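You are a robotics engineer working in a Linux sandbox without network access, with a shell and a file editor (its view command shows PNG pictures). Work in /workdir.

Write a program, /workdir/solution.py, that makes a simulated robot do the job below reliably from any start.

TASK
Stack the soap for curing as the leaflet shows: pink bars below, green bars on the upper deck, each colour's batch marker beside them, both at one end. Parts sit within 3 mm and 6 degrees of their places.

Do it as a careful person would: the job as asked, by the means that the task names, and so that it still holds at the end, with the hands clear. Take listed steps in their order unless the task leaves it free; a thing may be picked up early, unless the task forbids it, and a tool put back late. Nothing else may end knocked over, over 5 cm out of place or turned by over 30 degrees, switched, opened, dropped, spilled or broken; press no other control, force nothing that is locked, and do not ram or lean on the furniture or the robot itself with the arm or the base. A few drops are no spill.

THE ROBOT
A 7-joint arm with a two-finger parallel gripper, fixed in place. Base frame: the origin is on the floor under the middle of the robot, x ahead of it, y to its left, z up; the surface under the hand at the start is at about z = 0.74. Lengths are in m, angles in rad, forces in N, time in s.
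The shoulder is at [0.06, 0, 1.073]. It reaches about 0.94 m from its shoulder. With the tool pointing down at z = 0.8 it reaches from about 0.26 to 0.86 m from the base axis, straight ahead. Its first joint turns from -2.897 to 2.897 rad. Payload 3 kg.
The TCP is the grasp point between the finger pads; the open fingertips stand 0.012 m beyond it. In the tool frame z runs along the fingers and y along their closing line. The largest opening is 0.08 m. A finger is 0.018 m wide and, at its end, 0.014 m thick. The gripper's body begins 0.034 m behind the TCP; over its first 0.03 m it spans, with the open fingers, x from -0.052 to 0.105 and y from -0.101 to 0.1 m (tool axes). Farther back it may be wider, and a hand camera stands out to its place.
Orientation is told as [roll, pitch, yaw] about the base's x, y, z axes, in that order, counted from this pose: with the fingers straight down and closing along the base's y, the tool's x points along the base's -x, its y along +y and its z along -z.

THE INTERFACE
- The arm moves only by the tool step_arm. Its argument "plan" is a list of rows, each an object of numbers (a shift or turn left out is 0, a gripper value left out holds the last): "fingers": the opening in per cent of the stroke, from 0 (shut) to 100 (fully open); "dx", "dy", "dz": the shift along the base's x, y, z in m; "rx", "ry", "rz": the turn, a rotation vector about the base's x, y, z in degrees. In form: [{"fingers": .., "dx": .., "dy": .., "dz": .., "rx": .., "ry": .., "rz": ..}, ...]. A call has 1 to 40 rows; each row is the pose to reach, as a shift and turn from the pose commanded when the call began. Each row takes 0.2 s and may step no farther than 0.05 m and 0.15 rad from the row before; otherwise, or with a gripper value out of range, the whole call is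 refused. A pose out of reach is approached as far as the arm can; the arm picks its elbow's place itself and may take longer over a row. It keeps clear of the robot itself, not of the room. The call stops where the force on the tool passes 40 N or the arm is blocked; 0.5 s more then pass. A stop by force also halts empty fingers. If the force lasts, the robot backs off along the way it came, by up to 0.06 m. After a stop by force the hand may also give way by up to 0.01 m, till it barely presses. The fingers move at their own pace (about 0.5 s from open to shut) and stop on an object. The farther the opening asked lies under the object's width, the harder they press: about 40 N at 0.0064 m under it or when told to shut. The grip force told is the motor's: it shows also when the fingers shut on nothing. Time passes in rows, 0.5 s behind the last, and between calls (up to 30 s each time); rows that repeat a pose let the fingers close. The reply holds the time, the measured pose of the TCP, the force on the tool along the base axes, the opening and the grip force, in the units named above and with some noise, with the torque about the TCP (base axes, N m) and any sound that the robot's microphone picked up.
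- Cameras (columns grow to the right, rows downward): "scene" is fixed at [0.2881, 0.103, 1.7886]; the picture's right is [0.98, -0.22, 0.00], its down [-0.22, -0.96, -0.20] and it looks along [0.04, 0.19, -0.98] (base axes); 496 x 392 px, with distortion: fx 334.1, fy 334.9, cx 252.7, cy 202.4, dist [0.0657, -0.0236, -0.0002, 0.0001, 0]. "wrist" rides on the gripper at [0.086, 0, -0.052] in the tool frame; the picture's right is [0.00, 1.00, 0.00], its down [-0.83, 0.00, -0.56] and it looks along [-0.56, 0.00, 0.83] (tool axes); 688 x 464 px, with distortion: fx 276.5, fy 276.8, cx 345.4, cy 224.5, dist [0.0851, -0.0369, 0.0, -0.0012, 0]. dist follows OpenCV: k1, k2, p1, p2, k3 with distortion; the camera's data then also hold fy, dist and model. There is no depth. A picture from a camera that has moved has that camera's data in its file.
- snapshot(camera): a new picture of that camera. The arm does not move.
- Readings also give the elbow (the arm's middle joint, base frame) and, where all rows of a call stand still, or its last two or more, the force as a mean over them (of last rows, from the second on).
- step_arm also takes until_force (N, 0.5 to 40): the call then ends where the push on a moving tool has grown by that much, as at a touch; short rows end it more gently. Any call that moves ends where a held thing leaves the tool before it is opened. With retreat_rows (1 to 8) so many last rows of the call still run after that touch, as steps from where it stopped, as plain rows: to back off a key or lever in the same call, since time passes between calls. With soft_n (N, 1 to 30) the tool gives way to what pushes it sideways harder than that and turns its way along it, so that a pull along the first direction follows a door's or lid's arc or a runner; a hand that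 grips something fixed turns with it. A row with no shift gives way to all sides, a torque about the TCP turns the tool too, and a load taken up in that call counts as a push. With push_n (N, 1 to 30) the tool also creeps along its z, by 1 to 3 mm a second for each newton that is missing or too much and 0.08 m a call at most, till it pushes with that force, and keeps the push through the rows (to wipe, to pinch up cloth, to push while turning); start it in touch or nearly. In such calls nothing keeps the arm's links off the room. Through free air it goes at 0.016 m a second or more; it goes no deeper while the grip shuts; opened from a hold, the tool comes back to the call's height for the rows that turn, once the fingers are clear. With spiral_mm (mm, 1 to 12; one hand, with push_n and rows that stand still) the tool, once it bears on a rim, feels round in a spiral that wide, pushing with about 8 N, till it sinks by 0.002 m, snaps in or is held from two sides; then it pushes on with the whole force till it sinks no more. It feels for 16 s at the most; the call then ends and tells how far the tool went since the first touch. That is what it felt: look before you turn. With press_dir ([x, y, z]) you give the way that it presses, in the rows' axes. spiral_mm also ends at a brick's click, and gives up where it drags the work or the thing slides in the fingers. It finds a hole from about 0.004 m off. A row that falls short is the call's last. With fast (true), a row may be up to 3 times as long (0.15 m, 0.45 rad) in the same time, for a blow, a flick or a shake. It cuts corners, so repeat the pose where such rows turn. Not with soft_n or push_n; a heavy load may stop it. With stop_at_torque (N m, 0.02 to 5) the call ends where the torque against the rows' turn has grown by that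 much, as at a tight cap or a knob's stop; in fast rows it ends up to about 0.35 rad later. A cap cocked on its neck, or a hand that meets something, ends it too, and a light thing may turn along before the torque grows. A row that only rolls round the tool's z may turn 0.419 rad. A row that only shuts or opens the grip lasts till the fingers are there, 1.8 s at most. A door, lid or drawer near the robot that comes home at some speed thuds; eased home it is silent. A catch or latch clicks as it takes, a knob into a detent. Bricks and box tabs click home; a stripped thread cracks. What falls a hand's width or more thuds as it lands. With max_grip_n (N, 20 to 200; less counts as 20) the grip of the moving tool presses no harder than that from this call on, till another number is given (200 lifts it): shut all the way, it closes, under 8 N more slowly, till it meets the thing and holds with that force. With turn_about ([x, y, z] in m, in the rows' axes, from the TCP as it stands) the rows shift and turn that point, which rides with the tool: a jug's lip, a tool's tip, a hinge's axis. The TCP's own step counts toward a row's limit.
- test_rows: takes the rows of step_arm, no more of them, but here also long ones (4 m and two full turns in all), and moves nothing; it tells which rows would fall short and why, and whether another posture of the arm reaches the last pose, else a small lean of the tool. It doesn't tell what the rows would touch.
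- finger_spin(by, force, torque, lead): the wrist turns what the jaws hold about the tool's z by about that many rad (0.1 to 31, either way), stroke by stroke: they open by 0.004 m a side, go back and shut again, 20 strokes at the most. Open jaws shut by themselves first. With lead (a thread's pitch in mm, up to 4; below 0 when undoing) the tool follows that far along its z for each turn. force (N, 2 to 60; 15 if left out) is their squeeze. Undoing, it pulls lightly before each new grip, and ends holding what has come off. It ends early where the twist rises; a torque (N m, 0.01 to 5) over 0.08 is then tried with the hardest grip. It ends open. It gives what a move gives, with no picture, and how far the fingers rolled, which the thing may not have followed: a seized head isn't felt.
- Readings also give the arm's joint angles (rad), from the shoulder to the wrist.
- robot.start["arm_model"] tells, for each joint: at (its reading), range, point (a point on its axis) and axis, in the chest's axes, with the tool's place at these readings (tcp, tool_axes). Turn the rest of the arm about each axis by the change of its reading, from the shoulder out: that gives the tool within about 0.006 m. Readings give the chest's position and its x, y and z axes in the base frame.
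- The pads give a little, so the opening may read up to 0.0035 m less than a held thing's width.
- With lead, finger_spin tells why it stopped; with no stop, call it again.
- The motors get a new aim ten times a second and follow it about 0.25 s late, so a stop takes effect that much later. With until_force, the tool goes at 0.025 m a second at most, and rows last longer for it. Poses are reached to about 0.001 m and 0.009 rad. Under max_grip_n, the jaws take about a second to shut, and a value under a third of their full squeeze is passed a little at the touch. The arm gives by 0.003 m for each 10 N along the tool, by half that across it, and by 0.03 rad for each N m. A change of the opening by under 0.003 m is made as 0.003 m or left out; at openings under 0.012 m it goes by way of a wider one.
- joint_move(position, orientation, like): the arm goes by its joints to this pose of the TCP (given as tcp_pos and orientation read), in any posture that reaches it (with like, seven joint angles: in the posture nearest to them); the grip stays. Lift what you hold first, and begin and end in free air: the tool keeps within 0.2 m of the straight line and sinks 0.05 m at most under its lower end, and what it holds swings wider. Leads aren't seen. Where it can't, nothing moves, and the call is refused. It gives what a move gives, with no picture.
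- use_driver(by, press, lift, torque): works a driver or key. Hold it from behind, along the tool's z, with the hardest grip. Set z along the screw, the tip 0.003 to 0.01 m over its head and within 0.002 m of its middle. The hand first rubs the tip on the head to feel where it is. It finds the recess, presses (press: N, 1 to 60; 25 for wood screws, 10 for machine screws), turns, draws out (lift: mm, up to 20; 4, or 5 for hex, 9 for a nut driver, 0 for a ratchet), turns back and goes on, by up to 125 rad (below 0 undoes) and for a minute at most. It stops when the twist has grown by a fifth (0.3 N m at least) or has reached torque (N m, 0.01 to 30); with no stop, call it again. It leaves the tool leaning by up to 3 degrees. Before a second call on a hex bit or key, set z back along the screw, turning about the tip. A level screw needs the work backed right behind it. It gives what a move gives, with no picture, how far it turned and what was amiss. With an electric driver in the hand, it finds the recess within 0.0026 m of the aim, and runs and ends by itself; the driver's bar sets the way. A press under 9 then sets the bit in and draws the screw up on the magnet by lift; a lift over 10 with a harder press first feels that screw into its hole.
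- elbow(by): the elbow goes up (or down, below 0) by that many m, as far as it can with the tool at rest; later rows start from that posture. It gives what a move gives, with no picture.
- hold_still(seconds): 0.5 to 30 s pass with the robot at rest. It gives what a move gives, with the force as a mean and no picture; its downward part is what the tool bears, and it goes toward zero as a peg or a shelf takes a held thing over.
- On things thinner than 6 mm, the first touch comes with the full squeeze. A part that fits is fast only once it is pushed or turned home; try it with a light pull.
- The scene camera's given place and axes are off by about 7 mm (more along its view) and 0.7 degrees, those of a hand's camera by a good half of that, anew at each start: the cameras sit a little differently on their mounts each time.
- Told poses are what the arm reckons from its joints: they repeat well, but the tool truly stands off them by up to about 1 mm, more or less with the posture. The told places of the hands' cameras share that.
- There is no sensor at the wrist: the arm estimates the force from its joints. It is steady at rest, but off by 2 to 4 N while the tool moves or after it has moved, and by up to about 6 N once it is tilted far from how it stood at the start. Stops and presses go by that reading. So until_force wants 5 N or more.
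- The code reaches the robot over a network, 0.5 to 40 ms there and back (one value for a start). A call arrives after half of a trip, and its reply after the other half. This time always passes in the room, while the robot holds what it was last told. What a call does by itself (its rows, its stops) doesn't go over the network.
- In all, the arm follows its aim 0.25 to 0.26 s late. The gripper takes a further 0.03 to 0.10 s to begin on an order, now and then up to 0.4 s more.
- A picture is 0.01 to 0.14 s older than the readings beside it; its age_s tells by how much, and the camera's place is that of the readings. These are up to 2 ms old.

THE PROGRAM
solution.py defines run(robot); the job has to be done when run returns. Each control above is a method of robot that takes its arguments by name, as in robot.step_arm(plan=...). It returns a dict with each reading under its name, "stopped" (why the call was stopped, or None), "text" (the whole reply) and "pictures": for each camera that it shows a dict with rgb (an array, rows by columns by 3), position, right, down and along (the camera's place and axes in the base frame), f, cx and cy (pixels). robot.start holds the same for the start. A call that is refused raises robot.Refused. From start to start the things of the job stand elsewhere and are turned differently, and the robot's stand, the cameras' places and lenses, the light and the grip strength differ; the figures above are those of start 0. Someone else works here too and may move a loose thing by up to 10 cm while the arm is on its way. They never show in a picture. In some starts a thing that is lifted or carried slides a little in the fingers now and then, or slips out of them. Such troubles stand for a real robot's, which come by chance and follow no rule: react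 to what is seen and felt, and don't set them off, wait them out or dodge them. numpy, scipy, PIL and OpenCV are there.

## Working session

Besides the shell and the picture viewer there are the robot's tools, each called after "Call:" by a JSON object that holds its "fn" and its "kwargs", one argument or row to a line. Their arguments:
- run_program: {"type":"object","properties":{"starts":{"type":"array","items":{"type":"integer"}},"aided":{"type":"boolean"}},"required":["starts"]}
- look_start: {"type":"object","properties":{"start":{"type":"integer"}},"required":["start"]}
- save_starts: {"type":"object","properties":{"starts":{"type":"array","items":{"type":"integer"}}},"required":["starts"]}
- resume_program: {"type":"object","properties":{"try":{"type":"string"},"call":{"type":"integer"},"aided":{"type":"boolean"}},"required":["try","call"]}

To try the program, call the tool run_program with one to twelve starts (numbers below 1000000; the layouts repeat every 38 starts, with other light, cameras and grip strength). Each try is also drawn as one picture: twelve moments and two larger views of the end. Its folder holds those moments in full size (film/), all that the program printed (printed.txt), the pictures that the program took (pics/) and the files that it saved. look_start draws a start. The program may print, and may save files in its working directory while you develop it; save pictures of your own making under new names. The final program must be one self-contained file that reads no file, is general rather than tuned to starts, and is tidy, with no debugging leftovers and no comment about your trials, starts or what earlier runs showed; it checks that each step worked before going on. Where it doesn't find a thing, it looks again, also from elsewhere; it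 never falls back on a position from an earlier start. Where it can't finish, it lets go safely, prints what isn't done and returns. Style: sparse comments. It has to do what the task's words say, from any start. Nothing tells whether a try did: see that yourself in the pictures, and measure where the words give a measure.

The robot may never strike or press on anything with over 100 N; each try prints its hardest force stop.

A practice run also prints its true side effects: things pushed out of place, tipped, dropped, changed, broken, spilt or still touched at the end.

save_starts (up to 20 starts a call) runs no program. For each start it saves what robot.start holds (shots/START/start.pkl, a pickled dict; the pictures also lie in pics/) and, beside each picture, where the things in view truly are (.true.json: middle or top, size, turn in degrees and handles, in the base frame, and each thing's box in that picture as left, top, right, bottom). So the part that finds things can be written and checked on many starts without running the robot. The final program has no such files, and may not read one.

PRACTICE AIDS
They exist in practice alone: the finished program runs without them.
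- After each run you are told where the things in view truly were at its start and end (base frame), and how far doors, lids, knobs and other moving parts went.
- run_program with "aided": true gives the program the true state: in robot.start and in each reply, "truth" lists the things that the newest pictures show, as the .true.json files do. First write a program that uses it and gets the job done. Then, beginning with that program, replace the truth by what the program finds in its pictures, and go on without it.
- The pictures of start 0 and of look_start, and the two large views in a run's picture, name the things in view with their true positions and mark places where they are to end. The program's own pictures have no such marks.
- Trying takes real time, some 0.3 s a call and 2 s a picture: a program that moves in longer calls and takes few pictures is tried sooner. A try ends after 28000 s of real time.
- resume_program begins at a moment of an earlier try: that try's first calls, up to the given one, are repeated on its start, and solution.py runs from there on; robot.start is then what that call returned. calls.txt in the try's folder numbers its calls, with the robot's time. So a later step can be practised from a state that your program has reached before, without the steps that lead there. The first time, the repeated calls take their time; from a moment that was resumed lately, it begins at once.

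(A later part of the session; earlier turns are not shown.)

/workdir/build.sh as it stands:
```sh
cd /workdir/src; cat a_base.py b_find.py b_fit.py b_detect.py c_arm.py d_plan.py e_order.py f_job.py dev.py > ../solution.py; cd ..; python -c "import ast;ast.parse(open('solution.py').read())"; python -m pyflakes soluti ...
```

```bash
cd /workdir; cat src/e_order.py src/dev.py; sh build.sh
```

```text
# ---------------------------------------------------------------- choosing the next move

ALL_ROUND = range(0, 360, 30)


class Planner:
    def __init__(self, things, table, kinematics):
        self.things, self.table, self.kinematics, self.barred = things, table, kinematics, []
        self.base, self.deck = (next(t for t in things if t.kind == kind) for kind in ("base", "deck"))

        def level(rack, colour):
            # Every other slot comes first: without neighbours, a bar can be held farther down.
            return ([Place(rack, shift(HOLE_X, 0, -PEG), PEG, wants=("marker", colour))]
                    + [Place(rack, shift(x, 0, -SLOT_DEPTH), SLOT_DEPTH, wants=("bar", colour)) for x in SLOTS[[5, 3, 1, 4, 2, 0]]])

        posts = [Place(self.base, shift(x, y, -PEG), PEG, ALL_ROUND, ("post", "brown"))
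                 for y in (HOLE_Y, -HOLE_Y) for x in (-HOLE_X, HOLE_X)]
        top = Place(self.base, shift(z=POST_BODY + DECK_HEIGHT), PEG, wants=("deck", "wood"))
        self.steps = [level(self.base, "pink"), posts, [top], level(self.deck, "green")]

    def missing(self):
        """The places that are still empty, step by step."""
        return [[p for p in places if not any(t.place is p for t in self.things)] for places in self.steps]

    def space(self, world, *without):
        return Space([t for t in world if t not in without], self.table, self.kinematics, self.barred)

    def direct(self, world, thing, places, limit=np.inf):
        return self.space(world, thing).move(thing, places, limit)

    def parking(self, thing, stance):
        """Places where a thing can wait in one of its resting poses: spare holes, or the roomiest spots on the table."""
        others = [t for t in self.things if t is not thing]
        if thing.kind in ("marker", "post") and stance == 0:
            racks = [self.deck] * ((thing.colour == "green") == self.deck.done) + [self.base] * (thing.colour == "pink")
            holes = [(t, hole) for t in racks for hole in HOLES]
            holes += [(t, (x, 0, HOLDER_HEIGHT)) for t in others if t.kind == "holder" for x in (-0.048, 0, 0.048)]
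            places = [Place(t, shift(x, y, z - PEG), PEG, ALL_ROUND) for t, (x, y, z) in holes if t.upright]
            return [p for p in places if all(t.distance(p.point[None] + (0, 0, 0.025)) > 0.01 for t in self.things)]
        local = level_grid((0, 0), 0.4, 0, 0.02).reshape(-1, 3)
        points, cloud = apply(self.table.T, local), np.vstack([t.cloud for t in others])
        room = np.min([t.distance(points + (0, 0, 0.01)) for t in others], 0).clip(0, 0.11)
        room -= 0.3 * np.maximum(0, abs(norm(points[:, :2] - self.kinematics.shoulder[:2]) - 0.52) - 0.14)
        room = np.minimum(room, self.table.margin(points) - 0.02)
        rests = [RESTS[thing.kind][stance][0] @ turn(z=a) for a in (0, np.pi)[:1 + bool(stance)]]
        places = []
        while room.max() > 0.03 and len(places) < 12:
            k = room.argmax()
            place = Place(self.table, shift(*local[k]), 0, range(0, 360, 45), cost=1.5 * ramp(room[k], 0.1, 0.03))
            room[norm(points - points[k]) < 0.05] = 0
            near = cloud[norm(cloud - points[k]) < thing.shape.radius + 0.06]
            place.poses = [T @ S for T in place.poses for S in rests if thing.at(self.table.T @ T @ S).distance(near).min(initial=1) > 0.012]
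            places += [place] if place.poses else []
        return places

    def park(self, world, thing, suits, stances=None, holding=None):
        """The cheapest move to a waiting place, in the handiest resting pose, at which the thing passes a test, or None."""
        space = self.space(world, thing)
        for stance in range(stances or (1 if thing.upright else len(RESTS[thing.kind]))):
            places = self.parking(thing, stance)
            for _ in range(8):
                move = space.move(thing, places, holding=holding)
                if move is None:
                    break
                if suits(thing.at(move.goal), stance):
                    return move
                places.remove(move.place)
        return None

    def start(self, world, thing, place, stances=None):
        """The first move of bringing a thing to a place, if need be by way of stops in ever handier resting poses."""
        move, rest = self.direct(world, thing, [place]), [t for t in world if t is not thing]
        if move or stances == 0:
            return move
        return self.park(world, thing, lambda t, stance: self.start(rest, t, place, stance), stances)

    def make_way(self, thing, start):
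        """A move that takes away something that keeps `start`, a function of the world, from finding a move."""
        loose = [t for t in self.things if t.kind in ("bar", "marker", "post") and t is not thing and not t.done]
        world = [t for t in self.things if t not in loose]
        move, blockers = start(world), []
        if move is None:
            return None
        for t in sorted(loose, key=lambda t: -norm(t.centre - thing.centre)):
            other = move if self.space(world + [t], thing).allows(move) else start(world + [t])
            if other:
                move, world = other, world + [t]
            else:
                blockers.append(t)

        def out_of_way(t, _):
            return not t.overlaps(thing.at(move.goal)) and self.space(world + [t], thing).allows(move)

        return next(filter(None, (self.park(self.things, t, out_of_way) for t in blockers)), None)

    def look_ahead(self):
        """A move that saves a green thing from ending out of reach beside the finished rack."""
        deck = self.deck.at(self.base.T @ self.steps[2][0].poses[0])
        future = [deck] + [Thing("post", "brown", self.base.T @ p.poses[0]) for p in self.steps[1]]
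        future += [t for t in self.things if t.kind not in ("post", "deck")]

        def easy(thing, world):
            place, limit = (self.steps[3][3], 3.8) if thing.kind == "bar" else (self.steps[3][0], 7)
            return self.direct(world, thing, [Place(deck, place.poses[0], place.depth)], limit)

        while gone := [t for t in future if t.colour == "green" and easy(t, future)]:
            future = [t for t in future if t not in gone]
        for thing in [t for t in future if t.colour == "green"]:
            def start(world):
                return self.park(world, thing, lambda t, _: easy(t, [other for other in future if other is not thing]))

            if move := start(self.things) or self.make_way(thing, start):
                return move
        return None

    def aside(self, held, grasp):
        move = self.park(self.things, held, lambda *_: True, len(RESTS[held.kind]), grasp)
        if move is None:
            raise Failure(f"there is no room for putting down the {held}")
        return move

    def next_move(self, held, grasp):
        number, places = next((k, places) for k, places in enumerate(self.missing()) if places)
        if held:
            goals = [p for p in places if p.wants == held.sort][:1]
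            return self.space(self.things, held).move(held, goals, holding=grasp) or self.aside(held, grasp)
        move = self.look_ahead() if number in (1, 2) else None
        if move:
            return move
        errands = [(place, [t for t in self.things if t.sort == place.wants and not t.done])
                   for k, place in enumerate(places) if place.wants not in [p.wants for p in places[:k]]]
        for place, things in errands:
            for thing in things:
                move = self.direct(self.things, thing, [place], move.cost - 0.05 if move else np.inf) or move
            if move:
                return move
        pairs = [(thing, place) for place, things in errands[::-1] for thing in things]
        for thing, place in pairs:
            if move := self.start(self.things, thing, place):
                return move
        for thing, place in pairs:
            if move := self.make_way(thing, lambda world: self.start(world, thing, place)):
                return move
        raise Failure(f"there is no room or reach for moving the {errands[0][1][0]}")


# ---- development wrapper
import pickle as _pk, time as _tm
_LINES = []
DROP = {}
def _fmt(v):
    if isinstance(v, (float, np.floating)): return '%.2f' % v
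    if isinstance(v, tuple) and len(v) == 2 and isinstance(v[0], float): return '%.1fmm/%.1f°' % (1000 * v[0], v[1] / DEG)
    if isinstance(v, (list, np.ndarray)): return '(' + ' '.join('%.1f' % x for x in v) + ')'
    return str(v)
def log(tag, thing, **kw):
    _LINES.append('[%d] %s %s ' % (len(_REC.log) - 1, tag, thing) + ' '.join(k + '=' + _fmt(v) for k, v in kw.items()))
_print = print
def print(*a):
    _LINES.append('[%d] ** ' % (len(_REC.log) - 1) + ' '.join(map(str, a))); _print(_LINES[-1][:200])
class _Rec:
    def __init__(s, robot):
        s._r = robot; s.start = robot.start; s.Refused = robot.Refused; s.log = [('start', {}, s._slim(robot.start))]; s.job = None
    def _slim(s, r):
        r = dict(r); r['pictures'] = {k: {a: (cv2.imencode('.png', b)[1] if a == 'rgb' else b) for a, b in p.items()} for k, p in r.get('pictures', {}).items()}
        return r
    def _drop(s, kw):
        j, plan = s.job, kw['plan']
        if 'rng' not in s.__dict__: s.rng = np.random.default_rng(int(1e4 * abs(s.start['pictures']['wrist']['f'])))
        if not j.held or len(plan) < 6 or 'until_force' in kw or s.rng.random() > DROP.get(j.held.kind, 0): return None
        k = s.rng.integers(1, len(plan) - 1); rows = [dict(r) for r in plan[:k + 2]]
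        for r in rows[k:]: r['fingers'] = min(100, (j.arm.width + 0.004) / 0.0008)
        r = s._r.step_arm(plan=rows); print('DROP', j.held, 'row', k, 'of', len(plan), np.round(r['tcp_pos'], 3))
        s._r.hold_still(seconds=0.5)
        r = s._r.step_arm(plan=[{'fingers': 0}]); r['stopped'] = 'the held thing left the tool' if r['width'] < 0.005 else 'dev'
        return r
    def __getattr__(s, name):
        def call(**kw):
            r = s._drop(kw) if name == 'step_arm' and DROP else None
            r = r or getattr(s._r, name)(**kw); s.log.append((name, kw, s._slim(r))); j = s.job
            if name == 'snapshot' and j:
                s.log[-1][2]['state'] = dict(things=[(t.kind, t.colour, t.T.copy(), t.done) for t in j.things], moves=j.moves, held=j.things.index(j.held) if j.held else None,
                                             fix=j.fix, cast=j.cast, table=j.planner.table.T if j.planner else None)
            if r.get('stopped') and 'as much as was asked' not in r['stopped']: print('STOP', r['stopped'])
            for k in r:
                if 'sound' in k or 'hear' in k: _LINES.append('[%d] SOUND %s' % (len(s.log) - 1, r[k]))
            return r
        return call
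_init = Job.__init__
def _new_init(self, robot):
    _init(self, robot); robot.job = self
Job.__init__ = _new_init
_run = run
def run(robot):
    global _REC
    _REC = rec = _Rec(robot); t0 = _tm.time()
    try: _run(rec)
    finally:
        _pk.dump(rec.log, open('log.pkl', 'wb')); open('log.txt', 'w').write('\n'.join(_LINES) + '\n')
        _print('%d calls, %d pictures, %.0f s, cpu %.0f s' % (len(rec.log), sum(e[0] == 'snapshot' for e in rec.log), _tm.time() - t0, _tm.process_time()))
```

```bash
cd /workdir; cat src/f_job.py
```

```text
# ---------------------------------------------------------------- the job

PARTS = ([("bar", "pink"), ("bar", "green")] * 6 + [("marker", "pink"), ("marker", "green")]
         + [("post", "brown")] * 4 + [("holder", "wood")] * 2 + [("base", "wood"), ("deck", "wood")])
# A spot to look at (from the middle of the base's foot), the way to face in degrees, and the camera's height over it.
TABLE_VIEWS = [((-0.17, -0.13, 0), 90, 0.34), ((-0.31, -0.06, 0), 70, 0.34), ((-0.30, 0.11, 0), 90, 0.34),
               ((-0.02, -0.06, 0), 15, 0.27), ((0.02, -0.08, 0), 175, 0.27),
               ((0.30, 0.11, 0), 90, 0.34), ((0.31, -0.06, 0), 110, 0.34), ((0.17, -0.13, 0), 90, 0.34)]
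STACK_VIEWS = [((0.08, -0.02, 0.14), 90, 0.22), ((-0.08, -0.02, 0.14), 90, 0.22)]
SNUG = (0.0002, 0.0002, 0.0002, 0.002, 0.002, 0.002)
PROBES = 0.0025 * np.array([(0, 0), (0, 0), (1, 0), (-1, 0), (0, 1), (0, -1), (2, 0), (-2, 0)])


class Job:
    def __init__(self, robot):
        self.robot, self.arm = robot, Arm(robot)
        self.kinematics = self.arm.kinematics
        picture = robot.start["pictures"]["wrist"]
        self.cast, self.fix = colour_cast(picture), np.eye(4)
        self.first = View(picture, self.cast, tool=self.arm.T, opening=self.arm.width)
        self.mount = inv(self.arm.T) @ self.first.told
        self.things, self.planner = [], None
        self.held = self.grasp = self.in_hand = None
        self.begun, self.moves, self.alarms, self.redone = False, 0, Counter(), Counter()

    # -- looking

    def look(self):
        if self.held:
            self.held.T = self.arm.T @ self.in_hand
        return View(self.robot.snapshot(camera="wrist")["pictures"]["wrist"], self.cast, self.fix, self.arm.T, self.arm.width)

    def others(self, *things):
        return [t for t in self.things if t not in things]

    def viewpoint(self, spot, yaw, height, pitch):
        """The tool pose at which the hand camera has a spot in the middle of its picture."""
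        R = turn(z=yaw) @ turn(y=pitch) @ DOWN
        camera = R @ self.mount
        return shift(*(spot + camera[:3, 2] * height / camera[2, 2] - camera[:3, 3])) @ R

    def find_table(self):
        """Finds the racks, the leaflet and the table from high above."""
        picture = self.robot.start["pictures"]["scene"]
        scene = View(picture, colour_cast(picture))
        centre = table_centre([scene, self.first])
        self.arm.move(at_height(self.arm.T, max(1.13, self.arm.T[2, 3])))
        for swing in (0, 0.25, -0.25, 0.6, -0.6):
            ahead = self.arm.T[:3, 3] if centre is None else centre
            yaw = self.kinematics.bearing(shift(*ahead)) + swing
            away = turn(z=yaw)[:3, 0]
            far = np.clip(norm((ahead - self.kinematics.shoulder)[:2]), 0.5, 0.7)
            spot = np.append((self.kinematics.shoulder + far * away)[:2], TABLE)
            self.arm.move(self.viewpoint(spot, yaw, 0.5, 12 * DEG), rest=1)
            view = self.look()
            racks = find_racks(view, spot, away)
            leaflet = racks and find_leaflet([view, scene], racks[0])
            if leaflet:
                self.things += [*racks, leaflet]
                self.planner = Planner(self.things, Table([view, scene], leaflet), self.kinematics)
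                return view
        raise Failure("the rack and the leaflet aren't in sight")

    def visit(self, spot, yaw, height, pitches):
        """A picture of a spot from about this side and height, in a list that is empty if the hand can't go there."""
        space = self.planner.space(self.things, self.held)
        for rise, pitch in itertools.product((0, 0.06, 0.12), pitches):
            T = self.viewpoint(spot, yaw, height + rise, pitch * DEG)
            if space.reaches(T) and space.gaps(T, hand_boxes(0.08)).min() > 0.02 and (rows := self.route(T, 0.08)):
                self.follow(rows, 0.08)
                view = self.look()
                if self.held:
                    view.hide(self.held)
                return [view]
        return []

    def tour(self, stations, swing=0):
        """Pictures from the stations, turned round their spots by `swing` degrees."""
        base = self.planner.base.T @ shift(z=-BASE_HEIGHT)
        return [view for spot, yaw, height in stations
                for view in self.visit(apply(base, spot), heading(base) + (yaw + swing) * DEG, height, (12, 0, -12, -24))]

    def examine(self, thing, views):
        """Finds a thing anew from close by, from all sides."""
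        middle = self.kinematics.bearing(thing.T)
        yaws = sorted(middle + wrap(heading(thing.T) + a * DEG - middle) for a in (0, 90, 180, 270))
        close = [view for yaw in yaws for view in self.visit(thing.centre, yaw, 0.19, (0, -12, 12, -24, 24))]
        self.things.remove(thing)
        views, others = close + views * (len(close) < 3), self.others(self.held)
        for found in search(views, [thing.sort], others, self.planner.table, (2,)):
            if found.kind == "bar":
                found.T = right_way_up(found, views, others)
            log("examined", found, n=len(close), at=1000 * found.centre, z=found.T[2, :3])
            self.things.append(found)

    def first_survey(self):
        views, racks = [self.find_table()], self.things[:2]
        for swing in (0, 25, -25):
            views += self.tour(TABLE_VIEWS, swing)
            fix = calibrate(views, racks)
            if fix is not None:
                self.fix = fix
                leaflet = self.things[2]
                leaflet.T = (find_leaflet(views, racks[0]) or leaflet).T
                self.planner.table = Table(views, leaflet)
                return self.take_stock(views) or self.survey()
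        raise Failure("the holes of the rack can't be made out")

    def survey(self):
        for swing in (0, 25, -25):
            if self.take_stock(self.tour(TABLE_VIEWS + STACK_VIEWS * self.planner.deck.done, swing)):
                return
        raise Failure("can't find the " + ", ".join(str(Thing(*sort, None)) for sort in self.lost()))

    def lost(self):
        return list((Counter(PARTS) - Counter(t.sort for t in self.things)).elements())

    def take_stock(self, views):
        """Brings the known things up to date and searches for the rest. Returns whether all are known."""
        for thing in self.others(self.held):
            if thing.kind != "leaflet" and not self.covered(thing):
                trial, others = thing.at(thing.T), self.others(thing, self.held)
                support = fit(trial, views, others, ON_TABLE)
                fill, seen = filling(trial, views, others)
                log("stock", thing, sup=support, fill=fill, seen=seen, moved=apart(trial.T, thing.T))
                distance, angle = apart(trial.T, thing.T)
                settled = thing.place or any(t.place and t.place.support is thing for t in self.things)
                unmoved = settled or support > 0.35 and fill > 0.7 and distance < 0.002 and angle < 2 * DEG
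                if seen > 0.6 and (fill < 0.4 or not unmoved and not sure(thing, support)):
                    self.things.remove(thing)
                elif support > 0.5 and (distance > 0.005 or angle > 6 * DEG and thing.kind != "post") or not settled and thing is not self.planner.base:
                    thing.T, thing.place = trial.T, None
                    self.settle(thing)
        doubtful = []
        for thing, plain in search(views, self.lost(), self.others(self.held), self.planner.table).items():
            if thing.kind in ("base", "deck"):
                self.find_again(thing)
            else:
                self.things.append(thing)
                doubtful += [thing] * (not plain or self.begun)
        for thing in doubtful:
            self.examine(thing, views)
        return not self.lost()

    def find_again(self, found):
        rack = getattr(self.planner, found.kind)
        turned = found.T @ turn(z=np.pi)
        rack.T, rack.place = min(found.T, turned, key=lambda T: apart(T, rack.T)[1]), None
        self.things.insert(0, rack)
        self.settle(rack)

    def covered(self, thing):
        return self.planner.deck.done and thing.done and thing.colour in ("pink", "brown")

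    def check(self, view, spot):
        """Makes sure that the things round a spot are where they are thought to be, and no others."""
        if self.alarms[self.moves] >= 2:
            return
        for thing in self.others(self.held):
            if thing.kind != "leaflet" and not self.covered(thing) and norm(thing.centre - spot) < 0.15 + thing.shape.radius:
                fill, seen = filling(thing, [view], self.others(thing))
                if seen > 0.4 and fill < 0.25:
                    self.alarms[self.moves] += 1
                    raise Setback(f"the {thing} isn't where it was")
        if stray_area(view, self.things, spot) > 2.5e-4:
            self.alarms[self.moves] += 1
            raise Setback("something new is in the way")

    def locate(self, thing, view, margin):
        """Measures a thing's pose anew and takes it over if it fits better by the margin; what stands on it moves along."""
        same, moved, others = thing.at(thing.T), thing.at(thing.T), self.others(thing)
        kept = fit(same, [view], others, SNUG, (0.002, 0.001))
        best = refit(moved, [view], others, ON_TABLE, NUDGES)
        log("locate", thing, kept=kept, best=best, moved=apart(moved.T, thing.T))
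        if max(kept, best) < 0.3:
            raise Setback(f"the {thing} isn't where it was")
        if best > kept + margin:
            thing.T = moved.T
            self.settle(thing)

    def settle(self, support):
        for thing in self.things:
            if thing.place and thing.place.support is support:
                thing.T = support.T @ thing.pose
                self.settle(thing)

    def watch_load(self):
        view = self.look()
        self.held.T = find_slide(self.held, view, self.others(self.held))
        self.in_hand = inv(view.tool) @ self.held.T
        return view

    # -- moving

    def route(self, T, opening, low=False):
        space = self.planner.space(self.things, self.held)
        if not self.held:
            return space.route(self.arm.aim, T, max(opening, self.arm.width))
        carry = self.arm.aim, T, self.arm.width, (self.held.shape, self.in_hand)
        return low and space.low_route(*carry) or space.route(*carry)

    def follow(self, rows, opening=None, **options):
        stopped = self.arm.follow(rows, None if self.held else opening, **options)
        self.mind_load()
        if stopped:
            raise Setback(f"the arm stopped: {stopped}")

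    def mind_load(self):
        if self.held and (self.arm.width < 0.006 or "left the tool" in (self.arm.reply["stopped"] or "")):
            thing, self.held = self.held, None
            self.things.remove(thing)
            raise Setback(f"the {thing} slipped out")

    def travel(self, T, opening=None):
        awkward = -T[2, 2] < np.cos(22 * DEG) or self.kinematics.slack(T) < 0.06
        if awkward:
            self.arm.lift_elbow()
        rows = self.route(T, opening, low=True)
        log("travel", self.held, rows=len(rows or ()), top=1000 * max(P[2, 3] for P in rows or [T]))
        stopped = rows and self.arm.follow(rows, None if self.held else opening)
        self.mind_load()
        distance, angle = apart(self.arm.T, T)
        if stopped or distance > 0.006 or angle > 0.04:
            self.planner.barred.append(T)
            raise Setback(f"the arm doesn't get there: {stopped or 'no free way'}")
        if awkward:
            self.arm.lift_elbow()

    def rise(self, height):
        self.follow(self.kinematics.between(self.arm.aim, backed(self.arm.aim, height), 0.015))

    def pick(self, move):
        thing, grasp = move.thing, move.grasp
        planned = thing.T @ grasp.before
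        opening = self.planner.space(self.things, thing).rate(planned, grasp.span, thing)[1]
        hover = np.clip(thing.cloud[:, 2].max() + 0.045 - planned[2, 3], max(0.05, TABLE + 0.095 - planned[2, 3]), 0.08)
        self.travel(backed(planned, hover), opening)
        view = self.look()
        self.check(view, thing.centre)
        self.locate(thing, view, -0.05)
        T = thing.T @ grasp.before
        if apart(T, planned)[0] > 0.003 and not self.planner.space(self.things, thing).allows(move):
            raise Setback(f"the {thing} has shifted")
        if self.arm.move(backed(T, hover - 0.005), T, rest=1, until_force=10):
            self.planner.barred.append(T)
            self.rise(0.06)
            raise Setback(f"the hand met something on its way down to the {thing}")
        self.arm.grip(0)
        off = inv(self.arm.T) @ T
        log("grip", thing, width=1000 * self.arm.width, off=1000 * off[:3, 3], r=rotvec(off) / DEG, lean=np.arccos(-T[2, 2]) / DEG, at=1000 * grasp.after[:3, 3])
        if abs(self.arm.width - grasp.width) > 0.004:
            self.arm.grip(opening)
            self.rise(0.06)
            raise Setback(f"the grip on the {thing} failed")
        self.held, self.grasp, thing.place = thing, grasp, None
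        self.in_hand = shift(off[0, 3], 0, off[2, 3]) @ inv(grasp.after)
        self.rise(0.025)

    def lower(self, move, offset):
        """Lowers the held thing till it touches, giving way sideways in a hole. Returns how far it is from its seat."""
        depth = move.place.depth
        T = shift(*apply(turn(z=heading(self.arm.aim)), (*offset, 0))) @ move.goal @ inv(self.in_hand)
        above, lowest = shift(z=depth + 0.005) @ T, min(T[2, 3], (move.goal @ self.grasp.after)[2, 3]) - 0.004
        self.follow(self.kinematics.between(self.arm.aim, above, 0.01) + [above])
        off = inv(T) @ self.arm.T
        for force in (8, 12, 12):
            touched = self.arm.move(at_height(T, lowest), until_force=force)
            self.mind_load()
            short = self.arm.T[2, 3] - T[2, 3]
            log("down", move.thing, off=1000 * off[:3, 3], r=rotvec(off) / DEG, touched=bool(touched), short=1000 * short, f=self.arm.reply["force"])
            if not 0.002 < short < depth - 0.002:
                break
            T = shift(*np.clip(2e-4 * np.array(self.arm.reply["force"][:2]), -0.002, 0.002)) @ at_height(self.arm.T, T[2, 3])
        if abs(short) > 0.002:
            self.watch_load()
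        return (self.arm.T @ self.in_hand)[2, 3] - move.goal[2, 3]

    def put(self, move):
        thing, place = move.thing, move.place
        self.travel(shift(z=place.depth + 0.032) @ move.goal @ inv(self.in_hand))
        view = self.watch_load()
        self.check(view, place.point)
        if place.depth and thing.kind != "deck":
            self.locate(place.support, view, 0.08)
        space = self.planner.space(self.things, thing)
        opening = space.rate(move.goal @ inv(self.in_hand), self.grasp.width, thing.at(move.goal))[1]
        if opening is None:
            raise Misfit(f"the {thing} has turned in the fingers")
        for offset in PROBES if place.depth else PROBES[:2]:
            if self.lower(move, offset) < 0.0045:
                break
            self.rise(0.006)
        else:
            self.rise(0.02)
            raise Setback(f"the {thing} doesn't go in")
        self.arm.grip(opening)
        thing.T, thing.place, thing.pose, self.held = move.goal, place, move.pose, None
        self.moves += 1
        self.rise(0.05)
        self.inspect(thing)

    def inspect(self, thing):
        """Looks at a thing that was just put down; if it is off its place, it will be taken up again."""
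        view, found = self.look(), thing.at(thing.T)
        support = fit(found, [view], self.others(thing), ON_TABLE)
        distance, angle = apart(found.T, thing.T)
        log("put", thing, sup=support, d=1000 * (inv(thing.T) @ found.T)[:3, 3], r=rotvec(inv(thing.T) @ found.T) / DEG)
        if support < 0.3:
            raise Setback(f"the {thing} doesn't stand as it should")
        crooked = distance > 0.0027 and thing.kind == "bar" or angle > 3.5 * DEG and thing.kind == "marker"
        if not thing.done or crooked and self.redone[thing] < 2 and self.planner.direct(self.others(thing), found, [thing.place]):
            self.redone[thing] += thing.done
            thing.T, thing.place = found.T, None

    def holding(self):
        return self.held and self.grasp._replace(after=inv(self.in_hand))

    def put_aside(self):
        self.put(self.planner.aside(self.held, self.holding()))

    def recover(self, again):
        self.rise(max(0.01, TABLE + 0.13 - self.arm.T[2, 3]))
        if self.held and (again or self.held is self.planner.deck):
            self.put_aside()
        self.survey()

    def let_go(self):
        """Puts down what the hand holds, on a spare place or else right below."""
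        try:
            if self.held:
                self.put_aside()
        except (Failure, Setback):
            if self.held:
                self.arm.move(at_height(self.arm.aim, TABLE + 0.013), until_force=8)
                self.arm.grip(self.arm.width + 0.006)
                self.arm.move(shift(z=0.08) @ self.arm.aim)

    def next_move(self):
        try:
            return self.planner.next_move(self.held, self.holding())
        except Failure:
            if not self.planner.barred:
                raise
            self.planner.barred.clear()
            return self.next_move()

    def work(self):
        self.first_survey()
        self.begun, setbacks, unsure = True, Counter(), False
        while self.moves < 70 and setbacks[self.moves] < 6:
            try:
                if unsure:
                    self.recover(setbacks[self.moves] in (2, 4))
                    unsure = False
                if not any(self.planner.missing()):
                    for view in self.tour(STACK_VIEWS):
                        self.check(view, self.planner.deck.centre)
                    return
                move = self.next_move()
                log("MOVE", move.thing, cost=move.cost, to=move.place.wants or getattr(move.place.support, "kind", "table"))
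                if not self.held:
                    self.pick(move)
                self.put(move)
            except Setback as setback:
                print(f"Setback: {setback}.")
                setbacks[self.moves] += 1
                unsure = unsure or not isinstance(setback, Misfit)
        raise Failure("too many setbacks")


def run(robot):
    job = Job(robot)
    try:
        job.work()
        print("The stack is complete.")
    except (Failure, Setback) as failure:
        job.let_go()
        print(f"Not finished: {failure}.")
```

Call:
{"fn": "run_program", "kwargs": {
  "starts": [76,77,79,80,82,83,86,88]
}}

```text
start 76: the program ran to its end; ended at 734 s after 421 calls; force stops 0; side effects: none; picture: runs/016_start76/film.png
truly, at the start (base frame, m): rack base middle [0.413, 0.42, 0.754], turned -45.0 degrees; upper deck middle [0.31, 0.322, 0.749], turned -41.0 degrees; rack post middle [0.295, 0.623, 0.804], turned 45.0 degrees; rack post middle [0.261, 0.657, 0.804], turned 45.0 degrees; rack post middle [0.616, 0.302, 0.804], turned 45.0 degrees; rack post middle [0.65, 0.268, 0.804], turned 45.0 degrees; pink soap bar middle [0.132, 0.448, 0.773], turned -132.0 degrees; pink soap bar middle [0.052, 0.541, 0.773], turned 48.0 degrees; pink soap bar middle [0.458, 0.086, 0.773], turned -134.0 degrees; pink soap bar middle [0.178, 0.574, 0.773], turned 41.0 degrees; pink soap bar middle [0.516, 0.221, 0.773], turned 32.0 degrees; pink soap bar middle [0.609, 0.125, 0.773], turned 34.0 degrees; pink batch marker middle [0.214, 0.639, 0.748], turned 0.0 degrees; green soap bar middle [0.086, 0.487, 0.773], turned 42.0 degrees; green soap bar middle [0.416, 0.113, 0.773], turned 41.0 degrees; green soap bar middle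 [0.527, 0.044, 0.773], turned 92.0 degrees
truly, at the end (base frame, m): rack base middle [0.413, 0.42, 0.754], turned -45.0 degrees; upper deck middle [0.413, 0.421, 0.872], turned -45.0 degrees; rack post middle [0.273, 0.502, 0.815], turned 32.0 degrees; rack post middle [0.495, 0.28, 0.815], turned 29.0 degrees; rack post middle [0.33, 0.56, 0.815], turned 117.0 degrees; pink soap bar middle [0.461, 0.372, 0.793], turned -135.0 degrees; pink soap bar middle [0.365, 0.468, 0.793], turned 45.0 degrees; pink soap bar middle [0.331, 0.502, 0.793], turned -135.0 degrees; pink soap bar middle [0.396, 0.437, 0.793], turned 45.0 degrees; pink soap bar middle [0.495, 0.337, 0.793], turned 45.0 degrees; pink soap bar middle [0.43, 0.404, 0.793], turned 46.0 degrees; green soap bar middle [0.495, 0.338, 0.906], turned 45.0 degrees; green soap bar middle [0.461, 0.372, 0.906], turned 45.0 degrees; green soap bar middle [0.43, 0.403, 0.906], turned 45.0 degrees; green soap bar middle [0.396, 0.436, 0.906], turned -135.0 degrees; green soap bar middle [0.331, 0.503, 0.906], turned 45.0 degrees
[267] ** STOP stopped in row 20: the held thing left the tool; the commanded pose is now the measured one
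[267] ** Setback: the green bar slipped out.
[356] ** STOP stopped in row 9: the held thing left the tool; the commanded pose is now the measured one
[356] ** Setback: the green bar slipped out.
[421] ** The stack is complete.
422 calls, 117 pictures, 946 s, cpu 92 s

start 77: the program ran to its end; ended at 473 s after 286 calls; force stops 0; side effects: none; picture: runs/016_start77/film.png
truly, at the start (base frame, m): rack base middle [0.493, 0.373, 0.754], turned -50.0 degrees; upper deck middle [0.383, 0.249, 0.749], turned -42.0 degrees; rack post middle [0.366, 0.552, 0.804], turned 45.0 degrees; rack post middle [0.332, 0.586, 0.804], turned 45.0 degrees; rack post middle [0.687, 0.231, 0.804], turned 45.0 degrees; rack post middle [0.721, 0.197, 0.804], turned 45.0 degrees; pink soap bar middle [0.181, 0.359, 0.773], turned -136.0 degrees; pink soap bar middle [0.117, 0.481, 0.773], turned 47.0 degrees; pink soap bar middle [0.543, 0.02, 0.773], turned 47.0 degrees; pink soap bar middle [0.248, 0.502, 0.773], turned 47.0 degrees; pink soap bar middle [0.616, 0.172, 0.773], turned 46.0 degrees; pink soap bar middle [0.685, 0.051, 0.773], turned 38.0 degrees; pink batch marker middle [0.37, 0.671, 0.765], turned -16.0 degrees; green soap bar middle [0.138, 0.407, 0.773], turned 49.0 degrees; green soap bar middle [0.492, 0.059, 0.773], turned 44.0 degrees; green soap bar middle [0.59, -0.031, 0.773], turned 26.0 degrees
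truly, at the end (base frame, m): rack base middle [0.493, 0.373, 0.754], turned -50.0 degrees; upper deck middle [0.493, 0.373, 0.872], turned -50.0 degrees; rack post middle [0.562, 0.226, 0.815], turned -69.0 degrees; rack post middle [0.362, 0.468, 0.815], turned 28.0 degrees; rack post middle [0.424, 0.519, 0.815], turned 121.0 degrees; pink soap bar middle [0.537, 0.319, 0.793], turned -141.0 degrees; pink soap bar middle [0.508, 0.354, 0.793], turned 40.0 degrees; pink soap bar middle [0.449, 0.425, 0.793], turned 40.0 degrees; pink soap bar middle [0.42, 0.461, 0.793], turned 39.0 degrees; pink soap bar middle [0.478, 0.39, 0.793], turned 40.0 degrees; pink soap bar middle [0.567, 0.283, 0.793], turned 40.0 degrees; green soap bar middle [0.479, 0.39, 0.906], turned 39.0 degrees; green soap bar middle [0.509, 0.353, 0.906], turned 40.0 degrees; green soap bar middle [0.451, 0.425, 0.906], turned 40.0 degrees; green soap bar middle [0.419, 0.461, 0.906], turned 40.0 degrees; green soap bar middle [0.567, 0.282, 0.906], turned 40.0 degrees
[286] ** The stack is complete.
287 calls, 72 pictures, 612 s, cpu 43 s

start 79: the program ran to its end; ended at 632 s after 378 calls; force stops 0; side effects: none; picture: runs/016_start79/film.png
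truly, at the start (base frame, m): rack base middle [0.492, 0.443, 0.754], turned -45.0 degrees; upper deck middle [0.398, 0.318, 0.749], turned -44.0 degrees; rack post middle [0.401, 0.658, 0.804], turned 45.0 degrees; rack post middle [0.367, 0.692, 0.804], turned 45.0 degrees; rack post middle [0.722, 0.337, 0.804], turned 45.0 degrees; rack post middle [0.756, 0.303, 0.804], turned 45.0 degrees; pink soap bar middle [0.231, 0.458, 0.773], turned 49.0 degrees; pink soap bar middle [0.148, 0.564, 0.773], turned 13.0 degrees; pink soap bar middle [0.585, 0.135, 0.773], turned 36.0 degrees; pink soap bar middle [0.286, 0.599, 0.773], turned 45.0 degrees; pink soap bar middle [0.66, 0.282, 0.773], turned 41.0 degrees; pink soap bar middle [0.721, 0.168, 0.773], turned 47.0 degrees; pink batch marker middle [0.438, 0.773, 0.765], turned -67.0 degrees; green soap bar middle [0.179, 0.497, 0.773], turned 47.0 degrees; green soap bar middle [0.552, 0.172, 0.773], turned 46.0 degrees; green soap bar middle [0.624, 0.09, 0.773], turned 59.0 degrees
truly, at the end (base frame, m): rack base middle [0.492, 0.443, 0.754], turned -45.0 degrees; upper deck middle [0.492, 0.442, 0.872], turned -46.0 degrees; rack post middle [0.573, 0.303, 0.815], turned 27.0 degrees; rack post middle [0.353, 0.526, 0.815], turned 36.0 degrees; rack post middle [0.41, 0.582, 0.815], turned 94.0 degrees; pink soap bar middle [0.444, 0.492, 0.793], turned 45.0 degrees; pink soap bar middle [0.508, 0.425, 0.793], turned 45.0 degrees; pink soap bar middle [0.411, 0.524, 0.793], turned 44.0 degrees; pink soap bar middle [0.54, 0.392, 0.793], turned 45.0 degrees; pink soap bar middle [0.574, 0.359, 0.793], turned 45.0 degrees; pink soap bar middle [0.476, 0.459, 0.793], turned 44.0 degrees; green soap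 bar middle [0.444, 0.491, 0.906], turned 42.0 degrees; green soap bar middle [0.509, 0.424, 0.906], turned 44.0 degrees; green soap bar middle [0.54, 0.393, 0.906], turned 44.0 degrees; green soap bar middle [0.476, 0.458, 0.906], turned -135.0 degrees; green soap bar middle [0.412, 0.525, 0.906], turned 44.0 degrees
[142] ** STOP stopped in row 2: the held thing left the tool; the commanded pose is now the measured one
[142] ** Setback: the green bar slipped out.
[279] ** STOP stopped in row 8: the held thing left the tool; the commanded pose is now the measured one
[279] ** Setback: the green bar slipped out.
[378] ** The stack is complete.
379 calls, 105 pictures, 787 s, cpu 68 s

start 80: the program ran to its end; ended at 568 s after 338 calls; force stops 0; side effects: none; picture: runs/016_start80/film.png
truly, at the start (base frame, m): rack base middle [0.564, -0.034, 0.754], turned -92.0 degrees; upper deck middle [0.354, -0.053, 0.749], turned -94.0 degrees; rack post middle [0.599, 0.182, 0.804], turned 0.0 degrees; rack post middle [0.599, 0.23, 0.804], turned 0.0 degrees; rack post middle [0.599, -0.272, 0.804], turned 0.0 degrees; rack post middle [0.599, -0.32, 0.804], turned 0.0 degrees; pink soap bar middle [0.377, 0.162, 0.773], turned 5.0 degrees; pink soap bar middle [0.356, 0.31, 0.773], turned -1.0 degrees; pink soap bar middle [0.348, -0.317, 0.773], turned -8.0 degrees; pink soap bar middle [0.503, 0.233, 0.773], turned -2.0 degrees; pink soap bar middle [0.487, -0.249, 0.773], turned -18.0 degrees; pink soap bar middle [0.485, -0.4, 0.773], turned -1.0 degrees; pink batch marker middle [0.764, 0.284, 0.765], turned 90.0 degrees; green soap bar middle [0.396, 0.227, 0.773], turned 15.0 degrees; green soap bar middle [0.359, -0.267,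 0.773], turned -4.0 degrees; green soap bar middle [0.339, -0.398, 0.773], turned 39.0 degrees
truly, at the end (base frame, m): rack base middle [0.564, -0.034, 0.754], turned -92.0 degrees; upper deck middle [0.564, -0.035, 0.872], turned -92.0 degrees; rack post middle [0.529, 0.123, 0.815], turned -33.0 degrees; rack post middle [0.519, -0.19, 0.815], turned -64.0 degrees; rack post middle [0.608, 0.121, 0.815], turned 61.0 degrees; pink soap bar middle [0.562, -0.104, 0.793], turned -2.0 degrees; pink soap bar middle [0.563, -0.059, 0.793], turned -2.0 degrees; pink soap bar middle [0.564, -0.012, 0.793], turned -2.0 degrees; pink soap bar middle [0.566, 0.034, 0.793], turned -2.0 degrees; pink soap bar middle [0.56, -0.151, 0.793], turned -1.0 degrees; pink soap bar middle [0.566, 0.08, 0.793], turned -2.0 degrees; green soap bar middle [0.563, -0.059, 0.906], turned 0.0 degrees; green soap bar middle [0.565, 0.033, 0.906], turned 0.0 degrees; green soap bar middle [0.562, -0.104, 0.906], turned 179.0 degrees; green soap bar middle [0.564, -0.014, 0.906], turned -1.0 degrees; green soap bar middle [0.567, 0.08, 0.906], turned 179.0 degrees
[229] ** STOP stopped in row 15: the held thing left the tool; the commanded pose is now the measured one
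[229] ** Setback: the green bar slipped out.
[338] ** The stack is complete.
339 calls, 89 pictures, 701 s, cpu 58 s

start 82: the program ran to its end; ended at 312 s after 199 calls; force stops 0; side effects: none; picture: runs/016_start82/film.png
truly, at the start (base frame, m): rack base middle [0.504, 0.511, 0.754], turned -50.0 degrees; upper deck middle [0.36, 0.369, 0.749], turned -53.0 degrees; rack post middle [0.366, 0.694, 0.804], turned 45.0 degrees; rack post middle [0.332, 0.728, 0.804], turned 45.0 degrees; rack post middle [0.687, 0.373, 0.804], turned 45.0 degrees; rack post middle [0.721, 0.339, 0.804], turned 45.0 degrees; pink soap bar middle [0.194, 0.5, 0.773], turned 42.0 degrees; pink soap bar middle [0.118, 0.613, 0.773], turned 26.0 degrees; pink soap bar middle [0.542, 0.159, 0.773], turned 38.0 degrees; pink soap bar middle [0.236, 0.652, 0.773], turned 29.0 degrees; pink soap bar middle [0.619, 0.309, 0.773], turned 50.0 degrees; pink soap bar middle [0.703, 0.208, 0.773], turned 52.0 degrees; pink batch marker middle [0.372, 0.822, 0.765], turned -90.0 degrees; green soap bar middle [0.158, 0.567, 0.773], turned 39.0 degrees; green soap bar middle [0.483, 0.194, 0.773], turned 50.0 degrees; green soap bar middle [0.605, 0.115, 0.773], turned -90.0 degrees
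truly, at the end (base frame, m): rack base middle [0.504, 0.511, 0.754], turned -50.0 degrees; upper deck middle [0.361, 0.369, 0.749], turned -53.0 degrees; rack post middle [0.366, 0.694, 0.804], turned 45.0 degrees; rack post middle [0.265, 0.494, 0.806], turned 23.0 degrees; pink soap bar middle [0.46, 0.563, 0.793], turned 41.0 degrees; pink soap bar middle [0.49, 0.529, 0.793], turned 40.0 degrees; pink soap bar middle [0.578, 0.421, 0.793], turned 40.0 degrees; pink soap bar middle [0.52, 0.493, 0.793], turned 40.0 degrees; pink soap bar middle [0.43, 0.599, 0.793], turned 39.0 degrees; pink soap bar middle [0.548, 0.458, 0.793], turned 39.0 degrees; pink batch marker middle [0.489, 0.379, 0.748], turned -115.0 degrees; green soap bar middle [0.158, 0.567, 0.773], turned 39.0 degrees; green soap bar middle [0.483, 0.194, 0.773], turned 50.0 degrees; green soap bar middle [0.605, 0.115, 0.773], turned -90.0 degrees; green soap bar middle [0.271, 0.588, 0.773], turned 51.0 degrees; green soap bar middle [0.226, 0.657, 0.773], turned 180.0 degrees
[171] ** Setback: the pink marker doesn't stand as it should.
[199] ** Not finished: there is no room or reach for moving the pink marker.
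200 calls, 54 pictures, 385 s, cpu 43 s

start 83: the program ran to its end; ended at 425 s after 264 calls; force stops 0; side effects: none; picture: runs/016_start83/film.png
truly, at the start (base frame, m): rack base middle [0.462, 0.459, 0.754], turned -55.0 degrees; upper deck middle [0.327, 0.346, 0.749], turned -43.0 degrees; rack post middle [0.33, 0.658, 0.804], turned 45.0 degrees; rack post middle [0.296, 0.692, 0.804], turned 45.0 degrees; rack post middle [0.651, 0.337, 0.804], turned 45.0 degrees; rack post middle [0.685, 0.303, 0.804], turned 45.0 degrees; pink soap bar middle [0.175, 0.498, 0.773], turned 39.0 degrees; pink soap bar middle [0.083, 0.567, 0.773], turned 36.0 degrees; pink soap bar middle [0.512, 0.16, 0.773], turned 47.0 degrees; pink soap bar middle [0.223, 0.615, 0.773], turned 41.0 degrees; pink soap bar middle [0.566, 0.264, 0.773], turned 49.0 degrees; pink soap bar middle [0.651, 0.176, 0.773], turned 22.0 degrees; pink batch marker middle [0.295, 0.791, 0.765], turned -63.0 degrees; green soap bar middle [0.12, 0.52, 0.773], turned 41.0 degrees; green soap bar middle [0.461, 0.191, 0.773], turned 47.0 degrees; green soap bar middle [0.546, 0.063, 0.773], turned 169.0 degrees
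truly, at the end (base frame, m): rack base middle [0.462, 0.459, 0.754], turned -55.0 degrees; upper deck middle [0.463, 0.458, 0.872], turned -55.0 degrees; rack post middle [0.34, 0.565, 0.815], turned 19.0 degrees; rack post middle [0.519, 0.307, 0.815], turned 19.0 degrees; rack post middle [0.406, 0.61, 0.815], turned 116.0 degrees; pink soap bar middle [0.45, 0.477, 0.793], turned 35.0 degrees; pink soap bar middle [0.424, 0.514, 0.793], turned 35.0 degrees; pink soap bar middle [0.502, 0.401, 0.793], turned 35.0 degrees; pink soap bar middle [0.476, 0.439, 0.793], turned 35.0 degrees; pink soap bar middle [0.396, 0.552, 0.793], turned 35.0 degrees; pink soap bar middle [0.529, 0.363, 0.793], turned 35.0 degrees; green soap bar middle [0.503, 0.401, 0.906], turned 35.0 degrees; green soap bar middle [0.477, 0.439, 0.906], turned 37.0 degrees; green soap bar middle [0.529, 0.362, 0.906], turned -145.0 degrees; green soap bar middle [0.449, 0.476, 0.906], turned 35.0 degrees; green soap bar middle [0.424, 0.514, 0.906], turned 37.0 degrees
[264] ** The stack is complete.
265 calls, 68 pictures, 522 s, cpu 40 s

start 86: the program ran to its end; ended at 333 s after 209 calls; force stops 0; side effects: none; picture: runs/016_start86/film.png
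truly, at the start (base frame, m): rack base middle [0.721, -0.091, 0.754], turned -95.0 degrees; upper deck middle [0.532, -0.1, 0.749], turned -104.0 degrees; rack post middle [0.749, 0.132, 0.804], turned 0.0 degrees; rack post middle [0.749, 0.18, 0.804], turned 0.0 degrees; rack post middle [0.749, -0.322, 0.804], turned 0.0 degrees; rack post middle [0.749, -0.37, 0.804], turned 0.0 degrees; pink soap bar middle [0.523, 0.119, 0.773], turned -6.0 degrees; pink soap bar middle [0.527, 0.254, 0.773], turned 3.0 degrees; pink soap bar middle [0.491, -0.374, 0.773], turned 1.0 degrees; pink soap bar middle [0.656, 0.18, 0.773], turned 13.0 degrees; pink soap bar middle [0.636, -0.314, 0.773], turned -5.0 degrees; pink soap bar middle [0.637, -0.436, 0.773], turned 149.0 degrees; pink batch marker middle [0.906, 0.259, 0.765], turned -151.0 degrees; green soap bar middle [0.502, 0.178, 0.773], turned 5.0 degrees; green soap bar middle [0.483, -0.316, 0.773], turned 1.0 degrees; green soap bar middle [0.52, -0.435, 0.773], turned 3.0 degrees
truly, at the end (base frame, m): rack base middle [0.721, -0.091, 0.754], turned -95.0 degrees; upper deck middle [0.532, -0.1, 0.749], turned -104.0 degrees; rack post middle [0.748, -0.251, 0.816], turned -98.0 degrees; rack post middle [0.693, 0.069, 0.816], turned -14.0 degrees; rack post middle [0.773, 0.062, 0.816], turned 3.0 degrees; rack post middle [0.747, 0.096, 0.749], turned -85.0 degrees; pink soap bar middle [0.726, -0.023, 0.793], turned -3.0 degrees; pink soap bar middle [0.718, -0.115, 0.793], turned -4.0 degrees; pink soap bar middle [0.714, -0.16, 0.793], turned -5.0 degrees; pink soap bar middle [0.722, -0.069, 0.793], turned -5.0 degrees; pink soap bar middle [0.729, 0.024, 0.793], turned -5.0 degrees; pink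 soap bar middle [0.711, -0.207, 0.793], turned 176.0 degrees; pink batch marker middle [0.709, -0.247, 0.78], turned 175.0 degrees; green soap bar middle [0.483, -0.316, 0.773], turned 1.0 degrees; green soap bar middle [0.52, -0.435, 0.773], turned 3.0 degrees; green soap bar middle [0.659, 0.123, 0.773], turned -1.0 degrees
[140] ** Setback: the post doesn't stand as it should.
[209] ** Not finished: there is no room or reach for moving the post.
210 calls, 60 pictures, 431 s, cpu 40 s

start 88: the program ran to its end; ended at 477 s after 290 calls; force stops 0; side effects: none; picture: runs/016_start88/film.png
truly, at the start (base frame, m): rack base middle [0.428, 0.444, 0.754], turned -43.0 degrees; upper deck middle [0.335, 0.322, 0.749], turned -47.0 degrees; rack post middle [0.33, 0.658, 0.804], turned 45.0 degrees; rack post middle [0.296, 0.692, 0.804], turned 45.0 degrees; rack post middle [0.651, 0.337, 0.804], turned 45.0 degrees; rack post middle [0.685, 0.303, 0.804], turned 45.0 degrees; pink soap bar middle [0.168, 0.447, 0.773], turned 45.0 degrees; pink soap bar middle [0.038, 0.561, 0.773], turned 43.0 degrees; pink soap bar middle [0.492, 0.114, 0.773], turned 31.0 degrees; pink soap bar middle [0.206, 0.627, 0.773], turned -66.0 degrees; pink soap bar middle [0.572, 0.29, 0.773], turned 48.0 degrees; pink soap bar middle [0.648, 0.184, 0.773], turned 52.0 degrees; pink batch marker middle [0.283, 0.751, 0.765], turned 37.0 degrees; green soap bar middle [0.142, 0.546, 0.773], turned 67.0 degrees; green soap bar middle [0.479, 0.177, 0.773], turned 43.0 degrees; green soap bar middle [0.571, 0.105, 0.773], turned 47.0 degrees
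truly, at the end (base frame, m): rack base middle [0.428, 0.444, 0.754], turned -43.0 degrees; upper deck middle [0.427, 0.445, 0.872], turned -43.0 degrees; rack post middle [0.285, 0.522, 0.815], turned 72.0 degrees; rack post middle [0.339, 0.58, 0.815], turned 114.0 degrees; rack post middle [0.515, 0.309, 0.815], turned 61.0 degrees; pink soap bar middle [0.512, 0.366, 0.793], turned 49.0 degrees; pink soap bar middle [0.445, 0.428, 0.793], turned 49.0 degrees; pink soap bar middle [0.477, 0.398, 0.793], turned 47.0 degrees; pink soap bar middle [0.41, 0.459, 0.793], turned -133.0 degrees; pink soap bar middle [0.342, 0.522, 0.793], turned 48.0 degrees; pink soap bar middle [0.377, 0.49, 0.793], turned 49.0 degrees; green soap bar middle [0.513, 0.365, 0.906], turned 47.0 degrees; green soap bar middle [0.478, 0.398, 0.906], turned 47.0 degrees; green soap bar middle [0.41, 0.461, 0.906], turned 47.0 degrees; green soap bar middle [0.342, 0.522, 0.906], turned 47.0 degrees; green soap bar middle [0.445, 0.428, 0.906], turned 48.0 degrees
[290] ** The stack is complete.
291 calls, 74 pictures, 606 s, cpu 43 s
```

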